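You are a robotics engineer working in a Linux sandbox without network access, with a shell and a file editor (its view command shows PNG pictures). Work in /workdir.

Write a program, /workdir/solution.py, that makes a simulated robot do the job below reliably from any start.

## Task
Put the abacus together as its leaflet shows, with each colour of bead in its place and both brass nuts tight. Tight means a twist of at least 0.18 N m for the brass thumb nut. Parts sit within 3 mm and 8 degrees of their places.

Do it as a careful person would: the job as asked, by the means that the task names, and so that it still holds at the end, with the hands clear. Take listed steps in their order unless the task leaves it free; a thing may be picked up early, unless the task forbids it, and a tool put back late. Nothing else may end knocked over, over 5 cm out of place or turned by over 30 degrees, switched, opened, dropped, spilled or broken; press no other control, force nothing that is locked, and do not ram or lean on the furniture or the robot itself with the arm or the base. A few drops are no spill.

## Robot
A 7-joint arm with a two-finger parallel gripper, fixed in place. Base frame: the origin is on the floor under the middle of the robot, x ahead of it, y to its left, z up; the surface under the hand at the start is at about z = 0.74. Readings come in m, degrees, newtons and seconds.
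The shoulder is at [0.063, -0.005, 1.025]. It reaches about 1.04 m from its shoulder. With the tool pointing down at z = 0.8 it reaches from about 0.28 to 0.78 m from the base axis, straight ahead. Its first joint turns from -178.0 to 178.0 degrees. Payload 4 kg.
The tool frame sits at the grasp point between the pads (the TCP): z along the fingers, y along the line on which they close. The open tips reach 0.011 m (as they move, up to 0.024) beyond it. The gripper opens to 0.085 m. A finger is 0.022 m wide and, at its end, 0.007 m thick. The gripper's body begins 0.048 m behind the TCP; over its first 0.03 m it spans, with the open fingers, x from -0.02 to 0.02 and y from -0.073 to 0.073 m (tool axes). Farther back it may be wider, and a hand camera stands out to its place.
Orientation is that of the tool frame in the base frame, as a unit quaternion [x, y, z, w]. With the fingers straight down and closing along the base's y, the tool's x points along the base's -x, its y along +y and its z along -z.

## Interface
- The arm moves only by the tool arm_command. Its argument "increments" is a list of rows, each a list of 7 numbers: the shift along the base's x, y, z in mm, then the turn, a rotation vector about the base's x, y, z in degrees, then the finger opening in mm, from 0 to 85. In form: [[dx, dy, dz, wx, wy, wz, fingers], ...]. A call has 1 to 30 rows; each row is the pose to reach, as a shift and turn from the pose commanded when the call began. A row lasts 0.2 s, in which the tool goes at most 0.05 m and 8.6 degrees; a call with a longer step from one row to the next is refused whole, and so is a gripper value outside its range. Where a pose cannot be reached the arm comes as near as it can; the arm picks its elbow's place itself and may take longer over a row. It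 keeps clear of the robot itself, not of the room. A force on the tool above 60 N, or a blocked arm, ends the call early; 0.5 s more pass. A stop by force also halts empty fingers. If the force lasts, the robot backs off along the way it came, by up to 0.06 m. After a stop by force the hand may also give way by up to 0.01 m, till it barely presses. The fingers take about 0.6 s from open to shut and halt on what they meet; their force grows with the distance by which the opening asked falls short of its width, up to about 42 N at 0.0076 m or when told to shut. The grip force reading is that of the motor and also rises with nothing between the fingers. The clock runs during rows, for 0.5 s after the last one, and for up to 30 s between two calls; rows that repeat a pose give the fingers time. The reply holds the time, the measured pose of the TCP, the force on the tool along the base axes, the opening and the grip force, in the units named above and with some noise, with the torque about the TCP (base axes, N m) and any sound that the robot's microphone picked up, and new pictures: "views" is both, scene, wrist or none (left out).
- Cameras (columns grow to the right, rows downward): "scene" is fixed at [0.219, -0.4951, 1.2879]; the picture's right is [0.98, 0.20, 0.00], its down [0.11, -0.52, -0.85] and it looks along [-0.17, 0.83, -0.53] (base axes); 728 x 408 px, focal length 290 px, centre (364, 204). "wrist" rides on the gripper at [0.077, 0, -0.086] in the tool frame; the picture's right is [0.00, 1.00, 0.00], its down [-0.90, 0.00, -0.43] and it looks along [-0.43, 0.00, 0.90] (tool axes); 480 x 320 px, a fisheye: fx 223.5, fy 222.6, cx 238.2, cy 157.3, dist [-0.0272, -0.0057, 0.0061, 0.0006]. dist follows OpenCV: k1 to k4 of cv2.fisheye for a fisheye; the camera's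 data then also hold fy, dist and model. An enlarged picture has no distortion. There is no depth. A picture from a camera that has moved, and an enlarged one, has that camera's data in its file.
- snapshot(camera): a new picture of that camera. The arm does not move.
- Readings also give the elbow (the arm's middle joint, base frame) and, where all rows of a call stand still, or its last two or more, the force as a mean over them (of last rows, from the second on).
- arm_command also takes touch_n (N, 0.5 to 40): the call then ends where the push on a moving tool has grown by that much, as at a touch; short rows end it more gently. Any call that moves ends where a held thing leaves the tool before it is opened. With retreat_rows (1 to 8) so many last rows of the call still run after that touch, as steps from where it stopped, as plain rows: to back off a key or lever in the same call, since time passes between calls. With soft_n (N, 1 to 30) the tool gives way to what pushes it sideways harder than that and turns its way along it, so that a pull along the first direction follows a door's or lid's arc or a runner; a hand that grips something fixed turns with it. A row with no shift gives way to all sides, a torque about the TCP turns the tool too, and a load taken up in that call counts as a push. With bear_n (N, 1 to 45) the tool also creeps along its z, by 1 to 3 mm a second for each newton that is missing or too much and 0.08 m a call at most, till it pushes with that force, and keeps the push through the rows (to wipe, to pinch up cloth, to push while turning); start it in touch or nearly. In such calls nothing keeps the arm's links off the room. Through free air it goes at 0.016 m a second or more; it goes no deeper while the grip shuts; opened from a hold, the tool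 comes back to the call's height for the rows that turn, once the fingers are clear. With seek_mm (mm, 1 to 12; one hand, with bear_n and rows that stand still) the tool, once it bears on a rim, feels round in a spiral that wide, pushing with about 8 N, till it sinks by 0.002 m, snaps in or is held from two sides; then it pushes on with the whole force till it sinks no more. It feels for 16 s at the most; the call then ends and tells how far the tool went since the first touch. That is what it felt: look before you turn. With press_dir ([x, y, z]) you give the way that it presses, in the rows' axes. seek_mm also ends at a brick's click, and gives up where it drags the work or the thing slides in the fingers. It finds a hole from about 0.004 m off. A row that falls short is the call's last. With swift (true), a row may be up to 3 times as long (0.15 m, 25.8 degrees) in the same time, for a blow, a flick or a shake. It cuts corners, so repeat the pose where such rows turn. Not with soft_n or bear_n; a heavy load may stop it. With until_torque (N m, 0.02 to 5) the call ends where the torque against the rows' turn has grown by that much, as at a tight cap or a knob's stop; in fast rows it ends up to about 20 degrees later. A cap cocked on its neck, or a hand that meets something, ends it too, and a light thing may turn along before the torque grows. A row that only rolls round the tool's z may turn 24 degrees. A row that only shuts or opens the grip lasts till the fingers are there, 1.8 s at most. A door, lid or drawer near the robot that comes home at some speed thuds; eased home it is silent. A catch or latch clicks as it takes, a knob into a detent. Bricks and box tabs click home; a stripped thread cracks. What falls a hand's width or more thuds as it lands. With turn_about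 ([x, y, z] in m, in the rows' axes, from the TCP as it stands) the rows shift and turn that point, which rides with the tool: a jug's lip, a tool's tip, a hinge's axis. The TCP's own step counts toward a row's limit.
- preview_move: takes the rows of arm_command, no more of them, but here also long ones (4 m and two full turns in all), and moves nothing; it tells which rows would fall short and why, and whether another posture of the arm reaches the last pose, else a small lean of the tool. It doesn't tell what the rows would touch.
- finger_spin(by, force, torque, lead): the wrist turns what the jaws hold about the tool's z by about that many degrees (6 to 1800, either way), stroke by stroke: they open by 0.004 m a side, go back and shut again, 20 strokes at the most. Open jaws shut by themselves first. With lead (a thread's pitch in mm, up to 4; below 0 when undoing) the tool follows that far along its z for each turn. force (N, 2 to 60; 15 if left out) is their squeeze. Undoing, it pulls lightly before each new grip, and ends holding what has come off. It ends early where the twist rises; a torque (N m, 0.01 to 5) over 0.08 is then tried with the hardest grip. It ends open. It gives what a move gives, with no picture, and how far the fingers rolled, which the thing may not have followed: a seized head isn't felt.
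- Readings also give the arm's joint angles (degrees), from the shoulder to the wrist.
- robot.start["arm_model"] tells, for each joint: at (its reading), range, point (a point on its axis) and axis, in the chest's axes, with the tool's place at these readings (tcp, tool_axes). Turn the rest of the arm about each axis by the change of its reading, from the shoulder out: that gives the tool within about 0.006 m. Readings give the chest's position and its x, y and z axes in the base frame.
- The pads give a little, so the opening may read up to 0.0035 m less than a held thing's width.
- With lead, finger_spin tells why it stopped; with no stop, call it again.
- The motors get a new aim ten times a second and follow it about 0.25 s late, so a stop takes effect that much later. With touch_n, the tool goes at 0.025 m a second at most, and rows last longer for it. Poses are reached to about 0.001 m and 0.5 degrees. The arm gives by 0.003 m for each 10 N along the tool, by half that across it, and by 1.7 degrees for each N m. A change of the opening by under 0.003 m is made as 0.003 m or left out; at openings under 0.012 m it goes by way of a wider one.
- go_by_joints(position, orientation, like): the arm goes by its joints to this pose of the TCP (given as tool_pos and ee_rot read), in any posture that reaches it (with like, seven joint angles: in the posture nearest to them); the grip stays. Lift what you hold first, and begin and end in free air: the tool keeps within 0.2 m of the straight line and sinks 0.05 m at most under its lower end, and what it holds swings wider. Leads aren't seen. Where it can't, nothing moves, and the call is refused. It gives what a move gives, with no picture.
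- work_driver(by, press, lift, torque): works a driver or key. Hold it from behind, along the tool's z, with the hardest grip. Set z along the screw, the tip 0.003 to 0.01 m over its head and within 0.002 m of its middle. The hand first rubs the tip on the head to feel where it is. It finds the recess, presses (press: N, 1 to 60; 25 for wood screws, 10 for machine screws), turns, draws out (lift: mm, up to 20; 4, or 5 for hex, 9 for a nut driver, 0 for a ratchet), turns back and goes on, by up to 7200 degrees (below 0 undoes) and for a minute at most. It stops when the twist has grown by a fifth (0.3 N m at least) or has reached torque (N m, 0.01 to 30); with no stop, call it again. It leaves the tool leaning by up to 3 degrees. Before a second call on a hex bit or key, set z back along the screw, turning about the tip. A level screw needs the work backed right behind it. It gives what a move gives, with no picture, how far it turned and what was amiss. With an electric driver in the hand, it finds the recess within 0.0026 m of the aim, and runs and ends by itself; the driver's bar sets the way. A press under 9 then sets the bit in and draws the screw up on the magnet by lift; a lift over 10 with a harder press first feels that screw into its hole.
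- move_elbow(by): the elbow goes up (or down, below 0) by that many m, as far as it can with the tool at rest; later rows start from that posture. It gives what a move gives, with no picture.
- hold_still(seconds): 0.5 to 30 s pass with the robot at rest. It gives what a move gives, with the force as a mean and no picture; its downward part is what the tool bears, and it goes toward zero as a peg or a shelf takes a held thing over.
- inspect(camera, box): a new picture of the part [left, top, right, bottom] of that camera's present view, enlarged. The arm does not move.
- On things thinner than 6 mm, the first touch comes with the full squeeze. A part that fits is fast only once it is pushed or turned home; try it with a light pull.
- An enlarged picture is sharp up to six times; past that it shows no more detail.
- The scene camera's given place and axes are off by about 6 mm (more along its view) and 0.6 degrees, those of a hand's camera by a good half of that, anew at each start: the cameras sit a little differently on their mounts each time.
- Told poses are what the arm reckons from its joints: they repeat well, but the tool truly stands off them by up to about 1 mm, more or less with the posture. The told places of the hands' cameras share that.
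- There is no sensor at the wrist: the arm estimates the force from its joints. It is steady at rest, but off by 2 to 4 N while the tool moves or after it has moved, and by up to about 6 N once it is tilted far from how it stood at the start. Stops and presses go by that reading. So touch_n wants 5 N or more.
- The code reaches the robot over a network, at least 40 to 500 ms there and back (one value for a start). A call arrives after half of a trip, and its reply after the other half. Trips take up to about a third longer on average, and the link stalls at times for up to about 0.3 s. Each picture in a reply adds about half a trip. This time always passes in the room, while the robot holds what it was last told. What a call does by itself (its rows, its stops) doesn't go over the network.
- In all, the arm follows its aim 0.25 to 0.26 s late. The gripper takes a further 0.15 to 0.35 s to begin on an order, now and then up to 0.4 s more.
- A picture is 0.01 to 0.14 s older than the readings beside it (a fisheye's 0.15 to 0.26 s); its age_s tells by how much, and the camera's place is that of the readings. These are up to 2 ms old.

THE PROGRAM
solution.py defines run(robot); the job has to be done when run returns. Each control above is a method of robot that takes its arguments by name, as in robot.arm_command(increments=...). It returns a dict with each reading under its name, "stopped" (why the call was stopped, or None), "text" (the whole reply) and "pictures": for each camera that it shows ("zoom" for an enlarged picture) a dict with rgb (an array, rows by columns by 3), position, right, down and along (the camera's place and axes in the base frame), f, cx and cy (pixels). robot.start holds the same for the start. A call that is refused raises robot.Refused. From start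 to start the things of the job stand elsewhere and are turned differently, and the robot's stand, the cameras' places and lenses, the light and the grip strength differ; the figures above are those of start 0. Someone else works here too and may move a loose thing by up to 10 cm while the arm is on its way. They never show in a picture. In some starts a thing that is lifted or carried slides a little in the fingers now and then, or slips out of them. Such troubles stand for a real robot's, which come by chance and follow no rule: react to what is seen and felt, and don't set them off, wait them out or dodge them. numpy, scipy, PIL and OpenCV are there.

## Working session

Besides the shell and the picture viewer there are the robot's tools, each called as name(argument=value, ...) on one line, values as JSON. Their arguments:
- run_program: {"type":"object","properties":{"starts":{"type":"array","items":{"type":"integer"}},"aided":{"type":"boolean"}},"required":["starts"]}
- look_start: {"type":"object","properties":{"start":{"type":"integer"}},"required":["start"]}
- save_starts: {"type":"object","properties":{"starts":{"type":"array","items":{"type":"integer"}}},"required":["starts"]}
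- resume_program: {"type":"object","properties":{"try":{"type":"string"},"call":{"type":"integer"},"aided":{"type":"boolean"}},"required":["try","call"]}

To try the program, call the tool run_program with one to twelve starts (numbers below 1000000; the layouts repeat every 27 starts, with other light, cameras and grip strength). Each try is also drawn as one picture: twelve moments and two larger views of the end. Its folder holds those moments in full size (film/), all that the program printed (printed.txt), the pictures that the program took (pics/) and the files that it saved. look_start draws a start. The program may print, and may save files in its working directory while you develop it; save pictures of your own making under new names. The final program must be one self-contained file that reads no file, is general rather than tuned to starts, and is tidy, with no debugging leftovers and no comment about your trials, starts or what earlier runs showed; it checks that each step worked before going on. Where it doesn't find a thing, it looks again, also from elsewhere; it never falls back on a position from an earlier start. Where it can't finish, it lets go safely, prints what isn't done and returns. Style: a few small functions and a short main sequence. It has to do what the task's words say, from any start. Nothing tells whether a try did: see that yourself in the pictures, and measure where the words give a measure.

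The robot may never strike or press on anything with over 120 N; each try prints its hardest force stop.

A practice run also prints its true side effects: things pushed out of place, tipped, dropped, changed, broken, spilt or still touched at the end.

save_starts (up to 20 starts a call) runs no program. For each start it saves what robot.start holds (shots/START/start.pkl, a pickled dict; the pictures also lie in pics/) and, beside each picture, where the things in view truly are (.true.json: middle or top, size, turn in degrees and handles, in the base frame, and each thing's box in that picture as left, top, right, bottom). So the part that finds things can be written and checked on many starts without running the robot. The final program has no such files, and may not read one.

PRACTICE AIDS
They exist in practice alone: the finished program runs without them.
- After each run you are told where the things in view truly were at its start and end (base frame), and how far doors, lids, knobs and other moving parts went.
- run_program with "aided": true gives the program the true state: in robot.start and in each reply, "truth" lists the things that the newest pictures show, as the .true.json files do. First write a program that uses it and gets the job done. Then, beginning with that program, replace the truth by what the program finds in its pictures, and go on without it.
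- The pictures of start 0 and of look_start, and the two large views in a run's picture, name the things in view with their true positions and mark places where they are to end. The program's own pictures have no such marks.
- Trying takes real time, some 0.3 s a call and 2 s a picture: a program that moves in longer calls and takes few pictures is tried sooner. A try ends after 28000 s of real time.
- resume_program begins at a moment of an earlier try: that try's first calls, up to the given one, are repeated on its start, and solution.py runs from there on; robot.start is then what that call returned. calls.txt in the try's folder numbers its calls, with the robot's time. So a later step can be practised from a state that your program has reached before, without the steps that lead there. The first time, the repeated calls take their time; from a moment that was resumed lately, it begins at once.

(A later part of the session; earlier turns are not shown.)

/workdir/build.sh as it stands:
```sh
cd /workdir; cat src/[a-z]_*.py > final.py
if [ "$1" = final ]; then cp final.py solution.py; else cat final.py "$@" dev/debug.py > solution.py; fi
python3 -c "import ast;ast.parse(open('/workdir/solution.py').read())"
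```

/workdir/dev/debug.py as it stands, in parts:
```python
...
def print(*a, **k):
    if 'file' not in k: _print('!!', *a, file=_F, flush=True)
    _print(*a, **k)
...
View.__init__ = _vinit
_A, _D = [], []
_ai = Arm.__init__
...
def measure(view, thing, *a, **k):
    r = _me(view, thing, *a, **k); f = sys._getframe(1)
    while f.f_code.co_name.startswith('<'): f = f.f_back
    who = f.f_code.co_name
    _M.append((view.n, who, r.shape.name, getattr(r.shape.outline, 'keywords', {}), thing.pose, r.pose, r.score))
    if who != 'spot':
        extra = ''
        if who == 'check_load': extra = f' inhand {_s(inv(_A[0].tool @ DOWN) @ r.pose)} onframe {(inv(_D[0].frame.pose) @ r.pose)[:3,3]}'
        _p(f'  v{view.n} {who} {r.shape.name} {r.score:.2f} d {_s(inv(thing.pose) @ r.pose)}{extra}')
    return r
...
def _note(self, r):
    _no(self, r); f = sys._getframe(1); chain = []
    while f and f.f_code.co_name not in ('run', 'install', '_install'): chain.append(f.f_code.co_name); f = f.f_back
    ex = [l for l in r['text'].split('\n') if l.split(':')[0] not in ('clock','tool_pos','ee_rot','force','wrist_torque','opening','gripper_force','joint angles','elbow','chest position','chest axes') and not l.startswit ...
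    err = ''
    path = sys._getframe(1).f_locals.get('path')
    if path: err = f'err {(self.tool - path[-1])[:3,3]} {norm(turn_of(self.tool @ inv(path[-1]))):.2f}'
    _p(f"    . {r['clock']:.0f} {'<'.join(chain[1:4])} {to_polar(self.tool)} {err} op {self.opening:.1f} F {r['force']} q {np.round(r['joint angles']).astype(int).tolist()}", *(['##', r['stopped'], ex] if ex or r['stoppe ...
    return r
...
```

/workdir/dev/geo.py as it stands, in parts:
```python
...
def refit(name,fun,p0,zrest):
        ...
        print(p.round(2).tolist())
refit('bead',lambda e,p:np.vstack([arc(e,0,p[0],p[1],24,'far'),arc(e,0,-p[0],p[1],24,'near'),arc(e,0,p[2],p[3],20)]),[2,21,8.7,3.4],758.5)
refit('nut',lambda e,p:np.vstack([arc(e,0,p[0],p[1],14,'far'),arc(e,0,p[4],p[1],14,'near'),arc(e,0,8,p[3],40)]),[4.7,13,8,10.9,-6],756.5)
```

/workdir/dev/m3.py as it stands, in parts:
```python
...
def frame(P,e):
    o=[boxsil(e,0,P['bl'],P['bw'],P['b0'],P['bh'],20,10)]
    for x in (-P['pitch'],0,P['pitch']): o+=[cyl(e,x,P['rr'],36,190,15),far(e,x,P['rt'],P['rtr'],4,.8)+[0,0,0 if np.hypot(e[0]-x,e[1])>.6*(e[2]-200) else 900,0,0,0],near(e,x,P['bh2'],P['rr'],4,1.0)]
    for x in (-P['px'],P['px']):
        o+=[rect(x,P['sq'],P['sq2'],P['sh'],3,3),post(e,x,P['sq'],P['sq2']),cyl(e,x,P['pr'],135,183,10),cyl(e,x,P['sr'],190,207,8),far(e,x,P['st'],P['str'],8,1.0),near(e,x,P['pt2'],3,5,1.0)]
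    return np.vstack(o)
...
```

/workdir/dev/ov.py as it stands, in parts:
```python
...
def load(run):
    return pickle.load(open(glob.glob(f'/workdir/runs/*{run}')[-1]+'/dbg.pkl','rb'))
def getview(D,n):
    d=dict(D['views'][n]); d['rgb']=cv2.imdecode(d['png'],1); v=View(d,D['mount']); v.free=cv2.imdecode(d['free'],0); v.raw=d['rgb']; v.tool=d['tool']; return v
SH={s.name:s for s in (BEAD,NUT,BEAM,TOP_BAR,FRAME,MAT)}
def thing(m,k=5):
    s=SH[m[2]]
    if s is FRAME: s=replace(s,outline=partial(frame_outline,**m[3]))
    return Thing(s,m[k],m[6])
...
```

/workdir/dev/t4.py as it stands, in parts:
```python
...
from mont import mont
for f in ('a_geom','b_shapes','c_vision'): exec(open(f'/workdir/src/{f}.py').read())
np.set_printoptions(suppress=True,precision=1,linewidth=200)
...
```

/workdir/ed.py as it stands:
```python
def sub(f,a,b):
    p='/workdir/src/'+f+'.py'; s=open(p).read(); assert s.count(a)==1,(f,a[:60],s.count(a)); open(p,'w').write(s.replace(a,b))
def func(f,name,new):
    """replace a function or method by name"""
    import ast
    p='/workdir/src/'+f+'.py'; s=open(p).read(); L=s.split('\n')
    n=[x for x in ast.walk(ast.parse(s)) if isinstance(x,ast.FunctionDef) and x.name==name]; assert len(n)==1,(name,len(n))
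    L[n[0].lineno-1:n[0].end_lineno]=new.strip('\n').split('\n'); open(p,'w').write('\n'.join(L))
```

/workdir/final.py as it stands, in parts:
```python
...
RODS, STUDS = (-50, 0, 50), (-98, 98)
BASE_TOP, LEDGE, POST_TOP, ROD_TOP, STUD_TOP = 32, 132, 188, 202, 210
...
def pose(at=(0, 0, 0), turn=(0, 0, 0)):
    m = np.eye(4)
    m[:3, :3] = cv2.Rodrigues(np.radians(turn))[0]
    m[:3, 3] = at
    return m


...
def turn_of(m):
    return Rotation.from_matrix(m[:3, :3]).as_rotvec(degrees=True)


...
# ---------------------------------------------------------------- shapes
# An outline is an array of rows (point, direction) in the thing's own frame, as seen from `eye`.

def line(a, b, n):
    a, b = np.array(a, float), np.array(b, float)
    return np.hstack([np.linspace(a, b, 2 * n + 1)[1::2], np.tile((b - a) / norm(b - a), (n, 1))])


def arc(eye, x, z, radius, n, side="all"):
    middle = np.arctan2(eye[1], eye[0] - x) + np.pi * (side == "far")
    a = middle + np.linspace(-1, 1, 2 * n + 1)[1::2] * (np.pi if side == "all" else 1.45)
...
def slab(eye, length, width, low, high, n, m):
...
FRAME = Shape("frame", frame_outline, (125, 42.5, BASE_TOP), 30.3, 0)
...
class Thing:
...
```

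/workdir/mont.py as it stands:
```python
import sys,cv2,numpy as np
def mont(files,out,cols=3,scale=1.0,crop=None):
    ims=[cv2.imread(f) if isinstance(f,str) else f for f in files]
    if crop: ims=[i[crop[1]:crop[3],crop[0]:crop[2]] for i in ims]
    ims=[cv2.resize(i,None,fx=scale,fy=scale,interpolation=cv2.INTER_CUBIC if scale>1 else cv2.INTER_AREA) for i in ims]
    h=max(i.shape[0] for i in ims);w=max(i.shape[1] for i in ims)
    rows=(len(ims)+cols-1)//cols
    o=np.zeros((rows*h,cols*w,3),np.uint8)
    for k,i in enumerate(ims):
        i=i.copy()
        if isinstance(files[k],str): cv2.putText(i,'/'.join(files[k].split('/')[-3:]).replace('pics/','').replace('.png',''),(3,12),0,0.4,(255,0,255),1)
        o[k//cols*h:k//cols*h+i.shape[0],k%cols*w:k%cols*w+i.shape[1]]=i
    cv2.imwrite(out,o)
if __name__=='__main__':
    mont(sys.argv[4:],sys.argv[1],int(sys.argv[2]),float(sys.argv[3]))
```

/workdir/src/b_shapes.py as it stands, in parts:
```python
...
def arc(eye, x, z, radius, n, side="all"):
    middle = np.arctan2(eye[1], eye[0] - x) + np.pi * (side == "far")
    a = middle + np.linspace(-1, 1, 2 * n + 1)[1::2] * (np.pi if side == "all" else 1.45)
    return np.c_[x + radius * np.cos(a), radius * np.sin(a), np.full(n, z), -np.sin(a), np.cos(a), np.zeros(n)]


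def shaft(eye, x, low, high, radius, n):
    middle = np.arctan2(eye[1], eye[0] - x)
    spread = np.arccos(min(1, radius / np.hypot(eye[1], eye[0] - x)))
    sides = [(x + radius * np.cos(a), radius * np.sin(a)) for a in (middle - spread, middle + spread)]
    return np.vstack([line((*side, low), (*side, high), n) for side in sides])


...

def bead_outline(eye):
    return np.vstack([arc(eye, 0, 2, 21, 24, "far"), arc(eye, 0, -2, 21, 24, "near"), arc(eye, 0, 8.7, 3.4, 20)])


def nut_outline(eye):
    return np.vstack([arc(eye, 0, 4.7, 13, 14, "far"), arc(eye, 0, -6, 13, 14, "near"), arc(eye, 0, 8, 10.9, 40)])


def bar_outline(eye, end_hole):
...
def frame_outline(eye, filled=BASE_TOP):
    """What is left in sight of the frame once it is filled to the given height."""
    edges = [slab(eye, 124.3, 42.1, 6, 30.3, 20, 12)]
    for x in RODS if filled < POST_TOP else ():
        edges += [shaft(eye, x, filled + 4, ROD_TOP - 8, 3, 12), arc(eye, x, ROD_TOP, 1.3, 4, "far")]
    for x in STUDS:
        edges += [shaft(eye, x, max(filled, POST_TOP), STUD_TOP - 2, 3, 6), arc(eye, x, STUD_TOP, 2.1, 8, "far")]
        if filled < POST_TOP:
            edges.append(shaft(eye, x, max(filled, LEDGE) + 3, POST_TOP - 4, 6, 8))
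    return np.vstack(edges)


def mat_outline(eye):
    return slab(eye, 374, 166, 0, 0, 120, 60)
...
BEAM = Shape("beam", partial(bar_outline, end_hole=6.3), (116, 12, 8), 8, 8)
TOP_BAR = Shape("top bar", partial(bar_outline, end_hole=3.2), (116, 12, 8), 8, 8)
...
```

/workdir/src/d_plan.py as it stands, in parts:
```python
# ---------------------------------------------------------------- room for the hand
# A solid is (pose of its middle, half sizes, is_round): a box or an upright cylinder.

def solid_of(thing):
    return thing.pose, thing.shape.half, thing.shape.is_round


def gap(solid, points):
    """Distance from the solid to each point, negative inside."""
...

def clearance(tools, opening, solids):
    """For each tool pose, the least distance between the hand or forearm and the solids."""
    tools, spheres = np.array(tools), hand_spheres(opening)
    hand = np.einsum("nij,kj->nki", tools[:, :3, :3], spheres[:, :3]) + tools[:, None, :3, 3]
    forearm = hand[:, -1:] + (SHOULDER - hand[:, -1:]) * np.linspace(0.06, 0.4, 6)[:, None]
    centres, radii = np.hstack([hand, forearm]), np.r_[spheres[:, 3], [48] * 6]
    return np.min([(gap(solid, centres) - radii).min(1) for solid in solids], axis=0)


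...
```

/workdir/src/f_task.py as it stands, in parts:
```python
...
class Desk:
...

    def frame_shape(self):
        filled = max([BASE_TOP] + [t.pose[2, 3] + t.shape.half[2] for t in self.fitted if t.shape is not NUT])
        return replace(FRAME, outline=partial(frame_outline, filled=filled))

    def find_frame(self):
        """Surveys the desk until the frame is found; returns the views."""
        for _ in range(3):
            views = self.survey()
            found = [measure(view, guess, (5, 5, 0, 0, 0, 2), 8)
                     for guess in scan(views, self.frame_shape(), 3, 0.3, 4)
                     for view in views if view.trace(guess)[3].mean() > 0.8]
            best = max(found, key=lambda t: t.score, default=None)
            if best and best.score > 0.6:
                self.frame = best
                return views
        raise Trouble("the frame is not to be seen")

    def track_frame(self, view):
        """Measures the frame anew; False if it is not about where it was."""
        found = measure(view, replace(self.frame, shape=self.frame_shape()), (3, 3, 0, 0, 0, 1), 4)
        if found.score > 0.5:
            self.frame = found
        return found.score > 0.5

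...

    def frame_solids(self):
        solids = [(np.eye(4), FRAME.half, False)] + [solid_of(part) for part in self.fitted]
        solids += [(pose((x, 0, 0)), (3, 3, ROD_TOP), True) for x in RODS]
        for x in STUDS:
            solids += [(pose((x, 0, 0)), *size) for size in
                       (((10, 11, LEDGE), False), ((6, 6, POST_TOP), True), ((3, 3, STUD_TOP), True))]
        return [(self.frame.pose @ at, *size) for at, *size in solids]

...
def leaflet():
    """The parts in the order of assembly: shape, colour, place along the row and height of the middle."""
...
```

View /workdir/tmp/a.png

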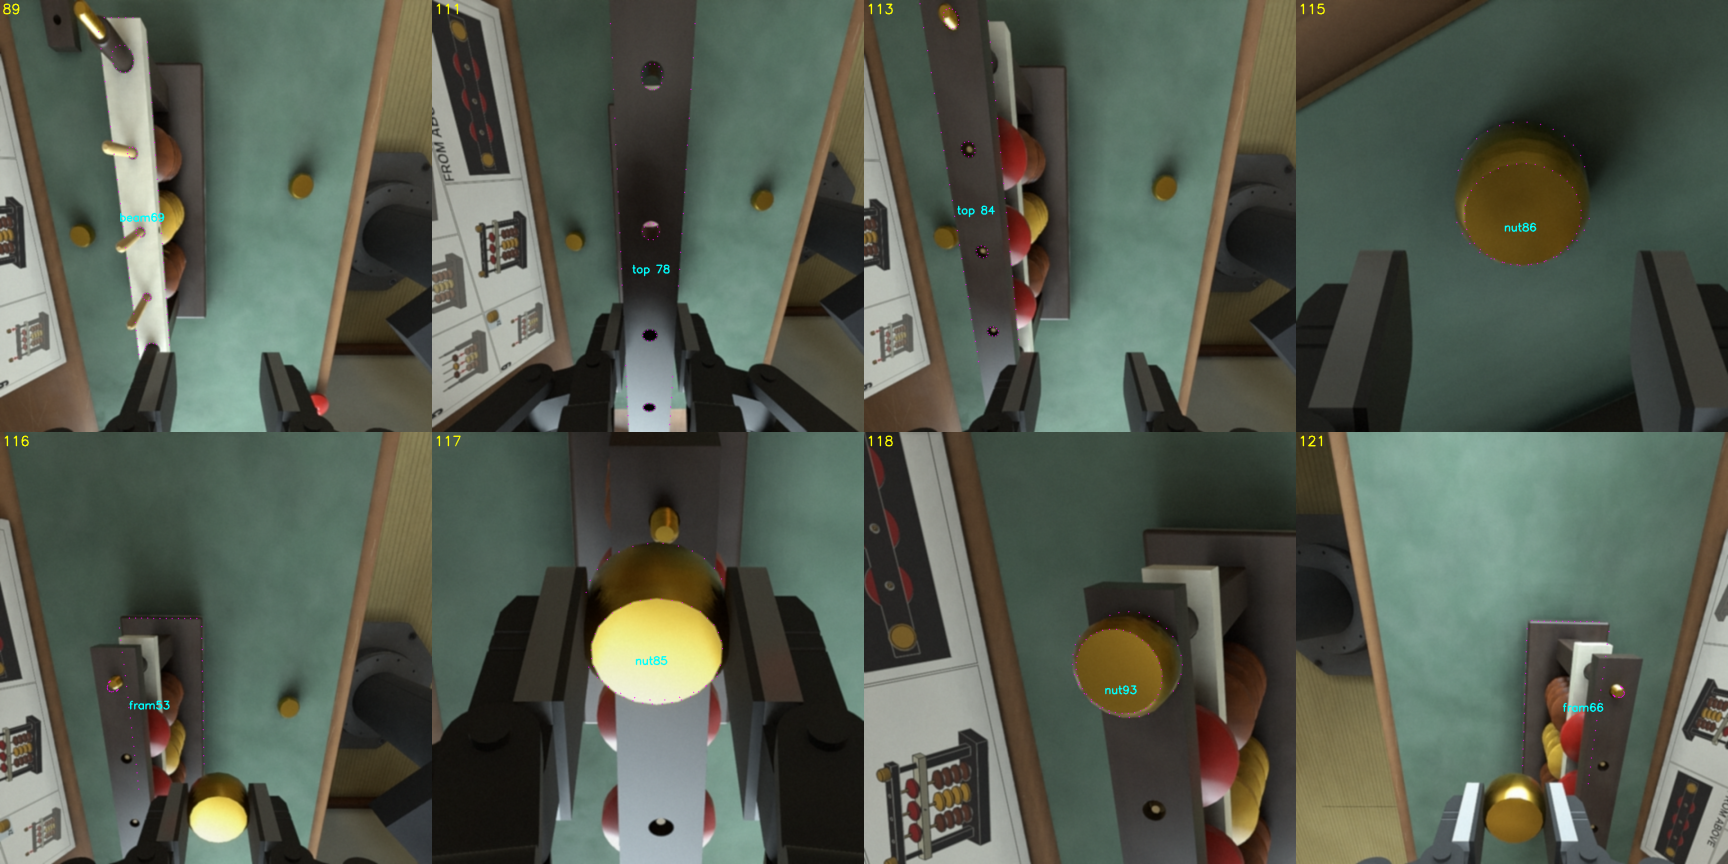

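```bash
cd /workdir && python3 - <<'E'
from ed import *
func('b_shapes','bead_outline','''
def barrel(eye, profile, n):
    """Silhouette of a convex turned part whose upper half has the given (height, radius) corners."""
    z, radius = np.vstack([profile, np.multiply(profile, (-1, 1))]).T
    across = np.linalg.svd([eye])[2][1:]
    a = np.linspace(0, 2 * np.pi, n, endpoint=False)
    normals = np.c_[np.cos(a), np.sin(a)] @ across + np.multiply(eye, radius.max() / norm(eye) ** 2)
    outward = norm(normals[:, :2], axis=1, keepdims=True)
    corner = (outward * radius + normals[:, 2:] * z).argmax(1)
    return np.c_[normals[:, :2] / outward * radius[corner, None], z[corner], np.cross(normals, eye) / norm(eye)]


def bead_outline(eye):
    return np.vstack([barrel(eye, [(2.35, 21.1), (10, 4.8)], 48), arc(eye, 0, 9, 3.5, 20)])
''')
func('b_shapes','nut_outline','''
def nut_outline(eye):
    return np.vstack([barrel(eye, [(3, 13), (8, 11)], 32), arc(eye, 0, 8, 11, 36)])
''')
sub('b_shapes','''            edges.append(shaft(eye, x, max(filled, LEDGE) + 3, POST_TOP - 4, 6, 8))
''','''            edges.append(shaft(eye, x, max(filled, LEDGE) + 3, POST_TOP - 4, 6, 8))
    if filled > LEDGE:
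        bar, z = (TOP_BAR, POST_TOP + 8) if filled > POST_TOP else (BEAM, LEDGE + 8)
        edges.append(bar.outline(np.subtract(eye, (0, 0, z))) + (0, 0, z, 0, 0, 0))
''')
s=open('dev/geo.py').read()
s=s[:s.index("refit('bead'")]+'''refit('bead',lambda e,p:np.vstack([barrel(e,[(p[0],p[1]),(10,4.8)],48),arc(e,0,p[2],p[3],20)]),[2.3,21.1,9,3.5],758.5)
refit('nut',lambda e,p:np.vstack([barrel(e,[(p[0],p[1]),(8,p[2])],32),arc(e,0,8,p[3],40)]),[3,13,11,11],756.5)
'''
open('dev/geo.py','w').write(s)
s=open('dev/debug.py').read()
s=s.replace('''{r['clock']:.0f} {'<\'''','''{r['clock']:.0f}/{time.time()-_T0:.0f} {'<\'''').replace("_A, _D = [], []","_A, _D = [], []; _T0 = time.time()").replace("['##', r['stopped'], ex]","['##', str(r['stopped'])[:70], [e[:70] for e in ex if not e.startswith('stopped')]]")
open('dev/debug.py','w').write(s)
E
sed -i 's/across = np.linalg.svd(\[eye\])\[2\]\[1:\]/level = np.cross(eye, (0, 0, 1)) \/ np.hypot(eye[0], eye[1])\n    across = level, np.cross(eye, level) \/ norm(eye)/' src/b_shapes.py
sh build.sh; OMP_NUM_THREADS=1 python3 dev/geo.py 012_start0
cat > dev/re.py <<'E'
E
rm dev/re.py; cat > dev/t5.py <<'E'
import sys; sys.path.insert(0,'/workdir/dev')
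from ov import *
D=load('012_start0')
for m in D['meas']:
    if m[1]=='track_frame' and m[3]['filled']>130:
        t=measure(getview(D,m[0]),thing(m,4),(3,3,0,0,0,1),4); print(m[0],round(m[6],2),round(t.score,2),m[5][:2,3],t.pose[:2,3],turn_of(t.pose).round(2).tolist())
E
OMP_NUM_THREADS=1 python3 dev/t5.py
```

```text
bead 29
[2.52, 21.01, 9.04, 3.51]
[2.53, 21.01, 9.04, 3.51]
[2.53, 21.01, 9.04, 3.51]
nut 8
[4.19, 12.7, 10.95, 10.99]
[4.53, 12.51, 10.94, 10.98]
[4.91, 12.3, 10.93, 10.98]
92 0.72 0.7 [513.8 322.8] [513.4 322.3] [0.0, 0.0, 135.02]
98 0.71 0.65 [513.7 322.3] [513.5 322.1] [0.0, 0.0, 135.09]
104 0.74 0.6 [513.4 322.6] [513.3 322.6] [0.0, 0.0, 135.29]
110 0.69 0.52 [513.2 322.2] [513.  322.1] [0.0, 0.0, 135.02]
116 0.53 0.68 [512.7 324.1] [513.5 322.3] [0.0, 0.0, 135.02]
121 0.66 0.72 [516.4 323.3] [515.5 322.6] [0.0, 0.0, 134.19]
```

```bash
cd /workdir && python3 - <<'E'
from ed import *
sub('b_shapes','[(2.35, 21.1), (10, 4.8)]','[(2.5, 21), (10, 4.8)]')
sub('b_shapes','[(3, 13), (8, 11)]','[(0, 13), (5, 12.3), (8, 11)]')
s=open('src/d_plan.py').read()
a=s.index('def solid_of'); b=s.index('def clearance'); block=s[a:b]
open('src/d_plan.py','w').write((s[:a]+s[b:]).replace('# A solid is (pose of its middle, half sizes, is_round): a box or an upright cylinder.\n',''))
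sub('b_shapes','''as seen from `eye`.

''','''as seen from `eye`.
# A solid is (pose of its middle, half sizes, is_round): a box or an upright cylinder.

UPRIGHTS = [(pose((x, 0, 0)), half, is_round) for places, half, is_round in (
    (RODS, (3, 3, ROD_TOP), True), (STUDS, (3, 3, STUD_TOP), True),
    (STUDS, (6, 6, POST_TOP), True), (STUDS, (10, 11, LEDGE), False)) for x in places]


'''+block)
func('b_shapes','frame_outline','''
def frame_outline(eye, fitted=()):
    """The frame and its bars, as far as its uprights and the fitted parts leave them in sight."""
    edges = [slab(eye, 124.3, 42.1, 6, 30.3, 20, 12)]
    for x in RODS:
        edges += [shaft(eye, x, BASE_TOP, ROD_TOP - 8, 3, 20), arc(eye, x, ROD_TOP, 1.3, 4, "far")]
    for x in STUDS:
        edges += [shaft(eye, x, LEDGE, POST_TOP - 4, 6, 8), shaft(eye, x, POST_TOP, STUD_TOP - 1, 3, 8),
                  arc(eye, x, STUD_TOP, 2.1, 8, "far")]
    for bar in (part for part in fitted if not part.shape.is_round):
        edges.append(bar.shape.outline(eye - bar.pose[:3, 3]) + np.r_[bar.pose[:3, 3], 0, 0, 0])
    edges = np.vstack(edges)
    sight = eye - edges[:, None, :3]
    rays = edges[:, None, :3] + sight / norm(sight, axis=2, keepdims=True) * np.arange(2, 200, 4)[:, None]
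    solids = UPRIGHTS + [solid_of(part) for part in fitted]
    return edges[np.min([gap(solid, rays).min(1) for solid in solids], axis=0) > -0.5]
''')
func('f_task','frame_shape','''
    def frame_shape(self):
        return replace(FRAME, outline=partial(frame_outline, fitted=list(self.fitted)))
''')
func('f_task','frame_solids','''
    def frame_solids(self):
        solids = [(np.eye(4), FRAME.half, False)] + UPRIGHTS + [solid_of(part) for part in self.fitted]
        return [(self.frame.pose @ at, *size) for at, *size in solids]
''')
s=open('dev/debug.py').read()
s=s.replace("getattr(r.shape.outline, 'keywords', {})","[(t.shape.name, t.pose) for t in getattr(r.shape.outline, 'keywords', {}).get('fitted', [])]")
open('dev/debug.py','w').write(s)
s=open('dev/ov.py').read()
s=s.replace("partial(frame_outline,**m[3])","partial(frame_outline,fitted=[Thing(SH[n],p) for n,p in m[3]])")
open('dev/ov.py','w').write(s)
E
sh build.sh; cat > dev/t5.py <<'E'
import sys; sys.path.insert(0,'/workdir/dev')
from ov import *
import time
D=load('012_start0'); k=0
for m in D['meas']:
    if m[1]=='track_frame':
        m=list(m); m[3]=[(p[0].name,pose((p[2],0,p[3]))) for p in leaflet()[:k]]; k+=1; t0=time.time()
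        t=measure(getview(D,m[0]),thing(m,4),(3,3,0,0,0,1),4); t0=time.time()-t0
        f=[round(measure(getview(D,m[0]),replace(t,pose=t.pose@pose(d)),(3,3,0,0,0,1),4).score,2).item() for d in ((50,0,0),(-50,0,0),(15,0,0),(0,12,0))]
        if k%3==1 or k>13: print(m[0],round(m[6],2),round(t.score,2),m[5][:2,3],t.pose[:2,3],turn_of(t.pose)[2].round(2),f,round(t0,2))
E
OMP_NUM_THREADS=1 python3 dev/t5.py
```

```text
14 0.88 0.92 [513.5 322.2] [513.4 322.1] 135.13 [0.6, 0.52, 0.39, 0.34] 0.12
32 0.84 0.84 [513.5 322.3] [513.4 322.3] 135.07 [0.54, 0.48, 0.27, 0.25] 0.13
50 0.85 0.86 [513.4 322.3] [513.4 322.3] 135.01 [0.47, 0.5, 0.27, 0.26] 0.15
68 0.81 0.84 [513.5 322.5] [513.5 322.5] 135.0 [0.42, 0.49, 0.25, 0.31] 0.17
86 0.75 0.83 [513.4 322.3] [513.4 322.3] 135.1 [0.46, 0.56, 0.23, 0.19] 0.18
92 0.72 0.89 [513.8 322.8] [513.3 322.3] 135.06 [0.43, 0.52, 0.26, 0.18] 0.26
98 0.71 0.88 [513.7 322.3] [513.4 322.1] 135.11 [0.56, 0.5, 0.32, 0.15] 0.27
104 0.74 0.86 [513.4 322.6] [513.2 322.6] 135.25 [0.43, 0.43, 0.24, 0.2] 0.28
110 0.69 0.86 [513.2 322.2] [512.8 322.1] 135.09 [0.44, 0.47, 0.11, -0.0] 0.29
116 0.53 0.83 [512.7 324.1] [513.4 322.3] 135.02 [0.28, 0.4, 0.29, 0.28] 0.37
121 0.66 0.86 [516.4 323.3] [515.4 322.5] 134.28 [0.37, 0.25, 0.36, 0.26] 0.38
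```

```bash
cd /workdir && sed -i 's/found.score > 0.5:\r\?$/found.score > 0.68:/; s/return found.score > 0.5$/return found.score > 0.68/; s/best and best.score > 0.6:/best and best.score > 0.68:/' src/f_task.py && grep -n 'score >' src/f_task.py && sh build.sh
```

```text
32:        sightings = [(view, view.matches(frame, 2)) for view, frame in sights if frame.score > 0.65]
62:            if best and best.score > 0.68:
70:        if found.score > 0.68:
72:        return found.score > 0.68
268:        if found.score > 0.5 and distance(found.pose, expected.pose) < 8:
```

run_program(starts=[1,12,20,7,26,9])

```text
start 1: the program ran to its end; ended at 1485 s after 425 calls; force stops 0; side effects: none; picture: runs/013_start1/film.png
truly, at the start (base frame, m): abacus frame middle [0.585, 0.251, 0.854], turned -45.0 degrees; brown bead middle [0.371, 0.187, 0.759], turned 126.0 degrees; yellow bead middle [0.759, -0.079, 0.759], turned -129.0 degrees; brown bead middle [0.561, 0.027, 0.759], turned -49.0 degrees; brown bead middle [0.494, 0.169, 0.759], turned 149.0 degrees; yellow bead middle [0.328, 0.283, 0.759], turned 168.0 degrees; brown bead middle [0.666, 0.064, 0.759], turned -40.0 degrees; brown bead middle [0.367, 0.471, 0.759], turned 173.0 degrees; yellow bead middle [0.708, 0.262, 0.759], turned 43.0 degrees; brown bead middle [0.817, -0.045, 0.759], turned 84.0 degrees; brown bead middle [0.231, 0.432, 0.759], turned -3.0 degrees; yellow bead middle [0.637, 0.303, 0.759], turned 156.0 degrees; brown bead middle [0.597, 0.362, 0.759], turned -106.0 degrees; red bead middle [0.709, -0.121, 0.759], turned -107.0 degrees; red bead middle [0.204, 0.358, 0.759], turned 161.0 degrees; red bead middle [0.772, 0.064, 0.759], turned -67.0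 degrees
truly, at the end (base frame, m): abacus frame middle [0.583, 0.25, 0.854], turned -45.0 degrees; brown bead middle [0.548, 0.285, 0.81], turned 54.0 degrees; yellow bead middle [0.584, 0.25, 0.85], turned 165.0 degrees; brown bead middle [0.618, 0.215, 0.83], turned -98.0 degrees; brown bead middle [0.548, 0.285, 0.79], turned 87.0 degrees; yellow bead middle [0.583, 0.25, 0.83], turned 79.0 degrees; brown bead middle [0.618, 0.215, 0.81], turned -72.0 degrees; brown bead middle [0.547, 0.285, 0.83], turned 69.0 degrees; yellow bead middle [0.583, 0.25, 0.81], turned -17.0 degrees; brown bead middle [0.619, 0.215, 0.85], turned 20.0 degrees; brown bead middle [0.547, 0.285, 0.85], turned -126.0 degrees; yellow bead middle [0.583, 0.25, 0.79], turned 64.0 degrees; brown bead middle [0.618, 0.214, 0.79], turned 132.0 degrees; red bead middle [0.583, 0.251, 0.906], turned -135.0 degrees; red bead middle [0.548, 0.286, 0.906], turned 40.0 degrees; red bead middle [0.618, 0.215, 0.906], turned -114.0 degrees
The abacus is together and both nuts are tight.

start 12: the program ran to its end; ended at 1058 s after 437 calls; force stops 0; side effects: none; picture: runs/013_start12/film.png
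truly, at the start (base frame, m): abacus frame middle [0.508, 0.208, 0.854], turned -126.0 degrees; brown bead middle [0.17, 0.389, 0.754], turned 120.0 degrees; yellow bead middle [0.797, 0.008, 0.759], turned 154.0 degrees; brown bead middle [0.557, 0.008, 0.759], turned -90.0 degrees; brown bead middle [0.354, 0.456, 0.759], turned -50.0 degrees; yellow bead middle [0.337, 0.267, 0.759], turned 84.0 degrees; brown bead middle [0.895, 0.126, 0.759], turned 65.0 degrees; brown bead middle [0.397, 0.332, 0.759], turned -3.0 degrees; yellow bead middle [0.642, 0.167, 0.759], turned 31.0 degrees; brown bead middle [0.652, -0.095, 0.759], turned -30.0 degrees; brown bead middle [0.483, 0.341, 0.759], turned -65.0 degrees; yellow bead middle [0.665, -0.033, 0.759], turned 134.0 degrees; brown bead middle [0.313, 0.515, 0.759], turned -143.0 degrees; red bead middle [0.611, 0.11, 0.759], turned -134.0 degrees; red bead middle [0.26, 0.451, 0.759], turned 21.0 degrees; red bead middle [0.751, 0.1, 0.759], turned -87.0 degrees
truly, at the end (base frame, m): abacus frame middle [0.508, 0.208, 0.854], turned -126.0 degrees; brown bead middle [0.478, 0.168, 0.85], turned 42.0 degrees; yellow bead middle [0.508, 0.208, 0.85], turned -152.0 degrees; brown bead middle [0.478, 0.168, 0.81], turned -44.0 degrees; brown bead middle [0.537, 0.248, 0.81], turned -90.0 degrees; yellow bead middle [0.507, 0.208, 0.81], turned 84.0 degrees; brown bead middle [0.537, 0.249, 0.85], turned 72.0 degrees; brown bead middle [0.537, 0.249, 0.79], turned -4.0 degrees; yellow bead middle [0.507, 0.208, 0.79], turned 49.0 degrees; brown bead middle [0.478, 0.168, 0.83], turned -38.0 degrees; brown bead middle [0.478, 0.168, 0.79], turned -139.0 degrees; yellow bead middle [0.508, 0.208, 0.83],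 turned -173.0 degrees; brown bead middle [0.537, 0.249, 0.83], turned -149.0 degrees; red bead middle [0.478, 0.168, 0.906], turned -94.0 degrees; red bead middle [0.538, 0.249, 0.906], turned 15.0 degrees; red bead middle [0.508, 0.208, 0.906], turned -48.0 degrees
The abacus is together and both nuts are tight.

start 20: the program ran to its end; ended at 458 s after 243 calls; force stops 0; side effects: none; picture: runs/013_start20/film.png
truly, at the start (base frame, m): abacus frame middle [0.585, 0.251, 0.854], turned -45.0 degrees; brown bead middle [0.587, 0.363, 0.759], turned -16.0 degrees; yellow bead middle [0.775, 0.056, 0.759], turned -4.0 degrees; brown bead middle [0.628, 0.042, 0.759], turned 144.0 degrees; brown bead middle [0.36, 0.328, 0.759], turned 89.0 degrees; yellow bead middle [0.361, 0.192, 0.759], turned 2.0 degrees; brown bead middle [0.91, 0.135, 0.753], turned -137.0 degrees; brown bead middle [0.502, 0.563, 0.75], turned -41.0 degrees; yellow bead middle [0.824, 0.005, 0.759], turned -136.0 degrees; brown bead middle [0.537, 0.022, 0.759], turned 111.0 degrees; brown bead middle [0.273, 0.339, 0.759], turned 117.0 degrees; yellow bead middle [0.674, 0.1, 0.759], turned 156.0 degrees; brown bead middle [0.207, 0.364, 0.759], turned 143.0 degrees; red bead middle [0.666, -0.042, 0.759], turned -141.0 degrees; red bead middle [0.31, 0.253, 0.759], turned 161.0 degrees; red bead middle [0.576, 0.111, 0.759], turned 36.0 degrees
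truly, at the end (base frame, m): abacus frame middle [0.584, 0.251, 0.854], turned -45.0 degrees; brown bead middle [0.62, 0.215, 0.79], turned -81.0 degrees; yellow bead middle [0.584, 0.251, 0.83], turned -13.0 degrees; brown bead middle [0.549, 0.286, 0.79], turned 107.0 degrees; brown bead middle [0.55, 0.286, 0.81], turned -3.0 degrees; yellow bead middle [0.585, 0.251, 0.81], turned -32.0 degrees; brown bead middle [0.909, 0.136, 0.753], turned -137.0 degrees; brown bead middle [0.62, 0.215, 0.83], turned -130.0 degrees; yellow bead middle [0.824, 0.005, 0.759], turned -136.0 degrees; brown bead middle [0.62, 0.216, 0.81], turned 66.0 degrees; brown bead middle [0.549, 0.286, 0.83], turned 55.0 degrees; yellow bead middle [0.584, 0.251, 0.79], turned 125.0 degrees; brown bead middle [0.207, 0.364, 0.759], turned 143.0 degrees; red bead middle [0.666, -0.042, 0.759], turned -141.0 degrees; red bead middle [0.309, 0.253, 0.759], turned 161.0 degrees; red bead middle [0.576, 0.111, 0.759], turned 36.0 degrees
Trying again: the bead is out of reach.
Trying again: the bead is out of reach.
Trying again: the bead is out of reach.
Trying again: the bead is out of reach.
Trying again: the bead is out of reach.
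Trying again: the bead is out of reach.
Stopped: it did not get to its place. Not fitted: brown bead, yellow bead, brown bead, beam, red bead, red bead, red bead, top bar, nut, nut

start 7: the program ran to its end; ended at 1385 s after 542 calls; force stops 0; side effects: none; picture: runs/013_start7/film.png
truly, at the start (base frame, m): abacus frame middle [0.514, 0.251, 0.854], turned -45.0 degrees; brown bead middle [0.535, 0.325, 0.759], turned -131.0 degrees; yellow bead middle [0.657, -0.129, 0.759], turned 104.0 degrees; brown bead middle [0.5, 0.031, 0.759], turned -105.0 degrees; brown bead middle [0.281, 0.213, 0.759], turned 152.0 degrees; yellow bead middle [0.305, 0.378, 0.759], turned -114.0 degrees; brown bead middle [0.611, 0.02, 0.759], turned 49.0 degrees; brown bead middle [0.498, 0.387, 0.759], turned 54.0 degrees; yellow bead middle [0.751, 0.001, 0.759], turned -24.0 degrees; brown bead middle [0.573, -0.026, 0.759], turned 131.0 degrees; brown bead middle [0.358, 0.584, 0.759], turned -150.0 degrees; yellow bead middle [0.638, 0.256, 0.759], turned -115.0 degrees; brown bead middle [0.281, 0.509, 0.759], turned 75.0 degrees; red bead middle [0.623, 0.091, 0.759], turned 132.0 degrees; red bead middle [0.177, 0.439, 0.759], turned 106.0 degrees; red bead middle [0.392, 0.174, 0.759], turned 163.0 degrees
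truly, at the end (base frame, m): abacus frame middle [0.515, 0.253, 0.854], turned -46.0 degrees; brown bead middle [0.549, 0.217, 0.79], turned 147.0 degrees; yellow bead middle [0.514, 0.252, 0.85], turned 79.0 degrees; brown bead middle [0.55, 0.217, 0.81], turned -135.0 degrees; brown bead middle [0.48, 0.289, 0.81], turned 47.0 degrees; yellow bead middle [0.514, 0.253, 0.81], turned 140.0 degrees; brown bead middle [0.55, 0.217, 0.83], turned -38.0 degrees; brown bead middle [0.48, 0.289, 0.79], turned 9.0 degrees; yellow bead middle [0.514, 0.252, 0.83], turned -73.0 degrees; brown bead middle [0.48, 0.289, 0.83], turned 82.0 degrees; brown bead middle [0.48, 0.289, 0.85], turned 130.0 degrees; yellow bead middle [0.514, 0.252, 0.79], turned -165.0 degrees; brown bead middle [0.55, 0.217, 0.85], turned -40.0 degrees; red bead middle [0.515, 0.253, 0.906], turned 86.0 degrees; red bead middle [0.48, 0.289, 0.906], turned 51.0 degrees; red bead middle [0.549, 0.217, 0.906], turned 101.0 degrees
Trying again: the arm was stopped on its way.
The abacus is together and both nuts are tight.

start 26: the program ran to its end; ended at 1117 s after 476 calls; force stops 0; side effects: none; picture: runs/013_start26/film.png
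truly, at the start (base frame, m): abacus frame middle [0.585, 0.251, 0.854], turned -45.0 degrees; brown bead middle [0.448, 0.571, 0.759], turned 178.0 degrees; yellow bead middle [0.814, -0.08, 0.752], turned -112.0 degrees; brown bead middle [0.696, -0.094, 0.759], turned 167.0 degrees; brown bead middle [0.231, 0.423, 0.759], turned 149.0 degrees; yellow bead middle [0.462, 0.382, 0.759], turned 130.0 degrees; brown bead middle [0.508, 0.083, 0.759], turned -140.0 degrees; brown bead middle [0.304, 0.225, 0.753], turned -127.0 degrees; yellow bead middle [0.708, 0.126, 0.759], turned -161.0 degrees; brown bead middle [0.574, 0.011, 0.759], turned 83.0 degrees; brown bead middle [0.382, 0.209, 0.759], turned 66.0 degrees; yellow bead middle [0.923, 0.134, 0.75], turned 85.0 degrees; red bead middle [0.666, -0.042, 0.759], turned -141.0 degrees; red bead middle [0.339, 0.298, 0.759], turned 115.0 degrees; red bead middle [0.667, 0.064, 0.759], turned 62.0 degrees; white beam middle [0.329, 0.402, 0.757], turned 137.0 degrees
truly, at the end (base frame, m): abacus frame middle [0.584, 0.251, 0.854], turned -45.0 degrees; brown bead middle [0.62, 0.215, 0.83], turned 85.0 degrees; yellow bead middle [0.584, 0.251, 0.85], turned -111.0 degrees; brown bead middle [0.549, 0.286, 0.83], turned 178.0 degrees; brown bead middle [0.62, 0.216, 0.85], turned 53.0 degrees; yellow bead middle [0.585, 0.251, 0.81], turned -12.0 degrees; brown bead middle [0.549, 0.286, 0.79], turned 158.0 degrees; brown bead middle [0.549, 0.286, 0.85], turned 83.0 degrees; yellow bead middle [0.585, 0.25, 0.79], turned 148.0 degrees; brown bead middle [0.549, 0.286, 0.81], turned 32.0 degrees; brown bead middle [0.62, 0.216, 0.81], turned 16.0 degrees; yellow bead middle [0.585, 0.251, 0.83],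 turned -8.0 degrees; brown bead middle [0.619, 0.216, 0.79], turned 30.0 degrees; red bead middle [0.549, 0.286, 0.906], turned 172.0 degrees; red bead middle [0.584, 0.251, 0.906], turned 25.0 degrees; red bead middle [0.619, 0.215, 0.906], turned 32.0 degrees
Trying again: the bead has moved.
Trying again: the bead is not in the fingers.
Trying again: the fingers missed the nut.
The abacus is together and both nuts are tight.

start 9: the program ran to its end; ended at 854 s after 524 calls; force stops 0; side effects: none; picture: runs/013_start9/film.png
truly, at the start (base frame, m): abacus frame middle [0.585, 0.251, 0.854], turned -45.0 degrees; brown bead middle [0.64, 0.295, 0.759], turned 118.0 degrees; yellow bead middle [0.61, 0.047, 0.759], turned 137.0 degrees; brown bead middle [0.612, -0.045, 0.759], turned 137.0 degrees; brown bead middle [0.344, 0.385, 0.759], turned -114.0 degrees; yellow bead middle [0.433, 0.624, 0.75], turned 3.0 degrees; brown bead middle [0.699, 0.149, 0.759], turned -174.0 degrees; brown bead middle [0.481, 0.213, 0.759], turned -88.0 degrees; yellow bead middle [0.863, 0.152, 0.759], turned 115.0 degrees; brown bead middle [0.813, -0.016, 0.759], turned -140.0 degrees; brown bead middle [0.393, 0.284, 0.759], turned 120.0 degrees; yellow bead middle [0.578, 0.362, 0.759], turned -83.0 degrees; brown bead middle [0.473, 0.083, 0.759], turned -100.0 degrees; red bead middle [0.713, 0.035, 0.759], turned -48.0 degrees; red bead middle [0.249, 0.353, 0.759], turned -87.0 degrees; red bead middle [0.556, 0.101, 0.759], turned 60.0 degrees
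truly, at the end (base frame, m): abacus frame middle [0.585, 0.251, 0.854], turned -45.0 degrees; brown bead middle [0.62, 0.215, 0.79], turned 45.0 degrees; yellow bead middle [0.585, 0.25, 0.81], turned 98.0 degrees; brown bead middle [0.62, 0.216, 0.85], turned 93.0 degrees; brown bead middle [0.549, 0.287, 0.83], turned 155.0 degrees; brown bead middle [0.619, 0.215, 0.81], turned 151.0 degrees; brown bead middle [0.549, 0.286, 0.79], turned -130.0 degrees; yellow bead middle [0.584, 0.251, 0.83], turned 39.0 degrees; brown bead middle [0.813, -0.016, 0.759], turned -140.0 degrees; brown bead middle [0.549, 0.287, 0.81], turned -4.0 degrees; yellow bead middle [0.585, 0.25, 0.79], turned 179.0 degrees; brown bead middle [0.619, 0.215, 0.83], turned -164.0 degrees; red bead middle [0.713, 0.035, 0.759], turned -48.0 degrees; red bead middle [0.249, 0.353, 0.759], turned -87.0 degrees; red bead middle [0.556, 0.101, 0.759], turned 60.0 degrees; white beam middle [0.425, 0.496, 0.757], turned -36.0 degrees
Trying again: the bead is not in the fingers.
Trying again: the arm was stopped on its way.
Trying again: no such part is to be seen.
Trying again: no such part is to be seen.
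Trying again: no such part is to be seen.
Trying again: no such part is to be seen.
Trying again: no such part is to be seen.
Stopped: it did not get to its place. Not fitted: yellow bead, brown bead, beam, red bead, red bead, red bead, top bar, nut, nut
```

```bash
cd /workdir; tail -qn1 runs/013*/dbg.txt; for s in 7 9; do echo == $s; grep -B4 -A2 'stopped on its way' runs/013_start$s/dbg.txt | cut -c1-280; done; echo == 9;  grep -m1 -B14 -A8 'not in the fingers' runs/013_start9/dbg.txt | sed -e 's/ F \[.*\] q \[[^]]*\]//' | cut -c1-200; grep -h '##' runs/013*/dbg.txt | sed 's/.*##//' | grep -v 'fingers rolled' | sed 's/row [0-9]*//' | sort | uniq -c
```

```text
real 2572.623932361603 cpu 47.482886087
real 1468.256159543991 cpu 46.874328265
real 400.26553750038147 cpu 38.155318622
real 1457.489444732666 cpu 49.825515183
real 1656.258680343628 cpu 65.060904873
real 781.164589881897 cpu 138.385496226
== 7
    . 673/681 go<feel<pick_up [ 74.9 455.1 772.9   0.1   0.1   0.1] err [ 0.5 -0.6 -0.5] 0.12 op 53.6 F [1.6, 0.7, 0.6] q [80, 41, 8, 105, -9, 35, 9]
    . 675/684 grip<pick_up [ 75.  455.9 773.   -0.2  -0.1   0.1] err [-0.1  0.8  0.1] 0.36 op 41.2 F [1.0, -0.1, 0.1] q [80, 41, 8, 104, -9, 35, 8]
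    . 677/687 go<pick_up [ 75.  455.2 803.4  -0.1  -0.1   0.1] err [ 0.  -0.7  0.4] 0.16 op 41.2 F [2.0, 0.2, -0.4] q [81, 38, 9, 103, -8, 40, 8]
    . 681/691 go<travel<line_up [  59.8  453.2 1040.1   -0.1    0.4  -33.8] err [-128.1  118.     0.1] 71.11 op 0.0 F [0.0, 0.4, 2.7] q [76, 21, 24, 83, -9, 78, -25] ## stopped in row 15: the held thing left the tool; the commanded pose is ['heard: thud']
!! Trying again: the arm was stopped on its way.
    . 684/696 go<travel<is_fitted [  37.5  449.1 1040.1    0.     0.2  -82.7] err [ 0.3 -0.3  0.1] 0.18 op 0.0 F [2.0, -0.7, 1.5] q [66, 23, 43, 84, -16, 79, -68]
  v104 is_fitted bead 0.16 d [ 2.5 -2.2 20. ] [0.7, 0.45, 0.0]
== 9
    . 435/420 go<feel<pick_up [ 59.1 723.6 764.6   9.8  -2.6 -14.3] err [ 0.1 -0.1  0.8] 0.22 op 53.6 F [-2.4, -1.1, -0.5] q [66, 66, 15, 48, -13, 57, -9]
    . 438/421 grip<pick_up [ 59.1 723.7 764.9   9.8  -2.6 -14.3] err [0.1 0.1 0.3] 0.00 op 41.6 F [-2.3, -1.0, -0.4] q [66, 66, 15, 48, -13, 57, -9]
    . 439/422 go<pick_up [ 59.1 723.1 794.5   9.8  -2.6 -14.3] err [-0.2 -0.6 -0.4] 0.00 op 41.6 F [-1.3, -1.4, 0.7] q [66, 64, 16, 48, -13, 60, -9]
    . 442/425 go<travel<line_up [  49.3  658.9 1040.7   11.2   -4.7  -32.4] err [-28.3 261.1   0.7] 62.03 op 0.0 F [-0.9, -0.1, 0.2] q [60, 43, 23, 46, -12, 81, -27] ## stopped in row 14: the held thing left the tool; the commanded pose is ['heard: thud']
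!! Trying again: the arm was stopped on its way.
    . 445/427 go<travel<is_fitted [  27.2  517.  1039.9    0.     0.2  -71.9] err [-0.3 -0.1 -0.1] 0.29 op 0.0 F [-0.5, -0.4, -0.6] q [47, 32, 37, 70, -18, 84, -58]
  v81 is_fitted bead 0.69 d [  0.4  -0.6 -24.8] [2.08, -0.29, -0.0]
== 9
  plan brown bead [699.7 148.7 759.4] tilt 0 sc 0.97 hold [ 5.7  0.  15.7] pitch 20 polar [ 12.7 659.8 775.1 -10.7  16.9 -57.6] room [16.8]
    . 168/181 go<travel<pick_up [ 12.7 660.6 809.4 -10.7  17.2 -57.7] err [ 0.8  0.3 -0.7] 0.28 op 52.8
  v31 pick_up bead 0.96 d [-0.7 -0.2  0.2] [-0.05, -0.24, 0.0]
    . 169/182 go<pick_up [ 12.7 658.5 797.6 -10.3  16.9 -57.7] err [-0.7 -0.   0.4] 0.34 op 52.8
    . 171/183 go<feel<pick_up [ 12.6 659.5 775.2 -11.   16.9 -57.8] err [ 0.6 -0.9 -0. ] 0.39 op 52.8
    . 173/186 grip<pick_up [ 12.6 659.6 775.4 -10.9  16.9 -57.8] err [0.  0.1 0.2] 0.11 op 41.6
    . 174/188 go<pick_up [ 12.7 659.3 805.5 -10.9  16.9 -57.8] err [-0.4  0.4  0.1] 0.00 op 41.6
    . 178/190 go<travel<line_up [  21.5  537.7 1039.2   -8.2   18.1  -66.2] err [-0.  -0.  -0.8] 0.51 op 41.6
  v32 track_frame frame 0.82 d [0.4 0.8 0. ] [0.0, 0.0, 0.1]
    . 179/192 go<line_up<slide_on [  20.6  601.5 1000.4   -8.3   18.2  -65.8] err [-0.2  0.6  0.2] 0.21 op 41.6
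  v33 check_load bead 0.85 d [-0.1  0.1 -0.6] [0.04, 0.15, 0.0] inhand [  0.1   0.1 -17.3] [0.04, -19.85, 0.01] onframe [-49.3  -0.4 235.6]
    . 180/194 go<line_up<slide_on [ 20.6 600.9 980.9  -7.8  18.2 -65.7] err [-0.6  0.2  0. ] 0.44 op 41.6
    . 183/196 go<feel<slide_on [ 20.5 601.6 956.4  -7.9  18.2 -65.6] err [ 0.9 -0.4  0.5] 0.00 op 41.6
  v34 check_load bead 0.47 d [ 5.1  3.5 -1.6] [0.99, -31.55, 0.26] inhand [  5.5   3.6 -17.1] [0.99, -51.4, 0.44] onframe [-55.4  -3.7 190. ]
!! Trying again: the bead is not in the fingers.
    . 184/198 go<rise<put_down [  20.5  601.5 1039.7   -7.7   18.3  -65.7] err [ 0.  -0.1 -0.3] 0.16 op 41.6
    . 188/201 go<travel<put_down [ 19.3 473.3 804.9  -8.8  17.8 -63.9] err [-0.3  0.2  0. ] 0.40 op 41.6
    . 190/203 go<feel<put_down [ 19.2 473.1 775.2  -8.8  18.  -64.4] err [-0.3 -0.4  1.3] 0.24 op 41.6
    . 192/205 grip<put_down [ 19.2 473.2 774.1  -8.8  18.  -64.4] err [ 0.1  0.  -1.1] 0.00 op 52.4
    . 193/206 go<put_down [ 19.2 473.8 804.   -8.7  17.9 -64.4] err [ 0.5  0.4 -0.1] 0.14 op 52.4
    . 196/207 go<travel<is_fitted [  22.1  534.1 1039.9   -0.2   -0.1  -67.2] err [-0.5 -0.3 -0.1] 0.33 op 52.4
  v35 is_fitted bead 0.71 d [ -0.4  -0.4 -22.3] [4.77, 0.63, 0.0]
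    . 197/208 go<travel<is_fitted [  25.9  638.  1039.9    0.1    0.1  -70.7] err [ 0.7 -0.  -0.1] 0.22 op 52.4
     23  None ['heard: thud']
      2  None ['out of reach, approached as far as the arm can:  (row 2: joint 4 ']
      9  stopped in : the force on the tool changed by as much as was aske []
      2  stopped in : the held thing left the tool; the commanded pose is ['heard: thud']
```

```bash
cd /workdir && grep -h 'thud' runs/013*/dbg.txt | awk '{print $3}' | sort | uniq -c; grep -E 'INSTALL|thud' runs/013_start12/dbg.txt | grep -B1 thud | grep INSTALL | tr '\n' ';'; grep -h 'out of reach, app' runs/013*/dbg.txt | cut -c1-200;  for k in 'has moved' 'not in the' 'missed the'; do grep -m1 -B5 "$k" runs/013_start26/dbg.txt | sed -e 's/ F \[.*\] q \[[^]]*\]//' | cut -c1-200; done; OMP_NUM_THREADS=1 python3 dev/ov.py 013_start9 4 .8 34 79 83 84 89 90 97 98
```

```text
      2 [
      2 go<travel<line_up
     23 grip<slide_on
INSTALL bead brown -50 42;INSTALL bead yellow 0 42;INSTALL bead brown 50 42;INSTALL bead brown 50 62;    . 925/1118 go<pick_up [  3.9 757.4 805.6   5.1   1.2  -4.1] err [-5.5 -0.9  8.8] 5.30 op 36.0 F [-0.6, 1.3, -0.1] q [3, 82, 2, 3, -3, 90, -4] ## None ['out of reach, approached as far as the arm c
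    . 926/1118 go<feel<pick_up [  3.9 756.  801.6   4.8   0.9  -3.7] err [-6.9 -0.8 26.8] 4.87 op 36.0 F [-0.4, 1.9, 1.3] q [3, 82, 2, 2, -4, 91, -3] ## None ['out of reach, approached as far as the a
INSTALL bead brown 50 62
    . 228/220 go<travel<overlook [   1.2  462.5 1040.3   14.    -0.2   -0.3] err [-0.5 -0.1  0.3] 0.26 op 53.1
  plan brown bead [573.9  11.1 759.9] tilt 0 sc 0.98 hold [ 0.   0.  15.2] pitch 0 polar [  1.2 514.  775.1  -0.   -0.   -1.2] room [61.9]
    . 232/223 go<travel<pick_up [  1.2 513.8 809.9   0.2  -0.   -1.2] err [-0.2 -0.  -0.2] 0.24 op 53.1
  v43 pick_up bead 0.05 d [ 6.7 -5.4 -0.3] [0.1, -0.31, -0.0]
!! Trying again: the bead has moved.
    . 293/276 go<line_up<slide_on [ 20.5 602.4 998.2 -12.2  27.3 -65.4] err [-0.8  0.7  0.5] 0.28 op 41.5
  v55 check_load bead 0.58 d [ 6.1 -2.   0.3] [-1.4, -11.46, -0.25] inhand [  5.1  -2.  -11.8] [-1.32, -41.46, -0.61] onframe [-55.1   2.  236.9]
    . 295/279 go<line_up<slide_on [ 20.7 602.4 975.7 -15.9  38.5 -65.2] err [-0.5 -0.3 -1.1] 0.30 op 41.5
    . 297/282 go<feel<slide_on [ 20.8 602.6 973.1 -15.6  38.7 -65.2] err [ 0.   0.4 22.4] 0.36 op 41.5 ## stopped in row 4: the force on the tool changed by as much as was aske []
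  v56 check_load bead 0.49 d [-8.9  1.4 -0.3] [0.91, 10.23, -0.08] inhand [ -1.3  -0.7 -18. ] [-0.35, -31.23, -0.47] onframe [-40.6  -1.3 212. ]
!! Trying again: the bead is not in the fingers.
  v131 pick_up nut 0.91 d [-1.3 -0.1 -2.5] [-2.72, 8.08, 0.0]
    . 925/1118 go<pick_up [  3.9 757.4 805.6   5.1   1.2  -4.1] err [-5.5 -0.9  8.8] 5.30 op 36.0 ## None ['out of reach, approached as far as the arm can: row 2 (row 2: joint 4 ']
    . 926/1118 go<feel<pick_up [  3.9 756.  801.6   4.8   0.9  -3.7] err [-6.9 -0.8 26.8] 4.87 op 36.0 ## None ['out of reach, approached as far as the arm can: row 2 (row 2: joint 4 ']
    . 928/1119 grip<pick_up [  3.9 756.  801.4   4.8   0.9  -3.7] err [-0.1  0.2 -0.2] 0.00 op 0.0
    . 930/1120 grip<pick_up [  3.9 756.  801.4   4.8   0.9  -3.7] err [ 0.  -0.1  0. ] 0.00 op 36.8
!! Trying again: the fingers missed the nut.
```

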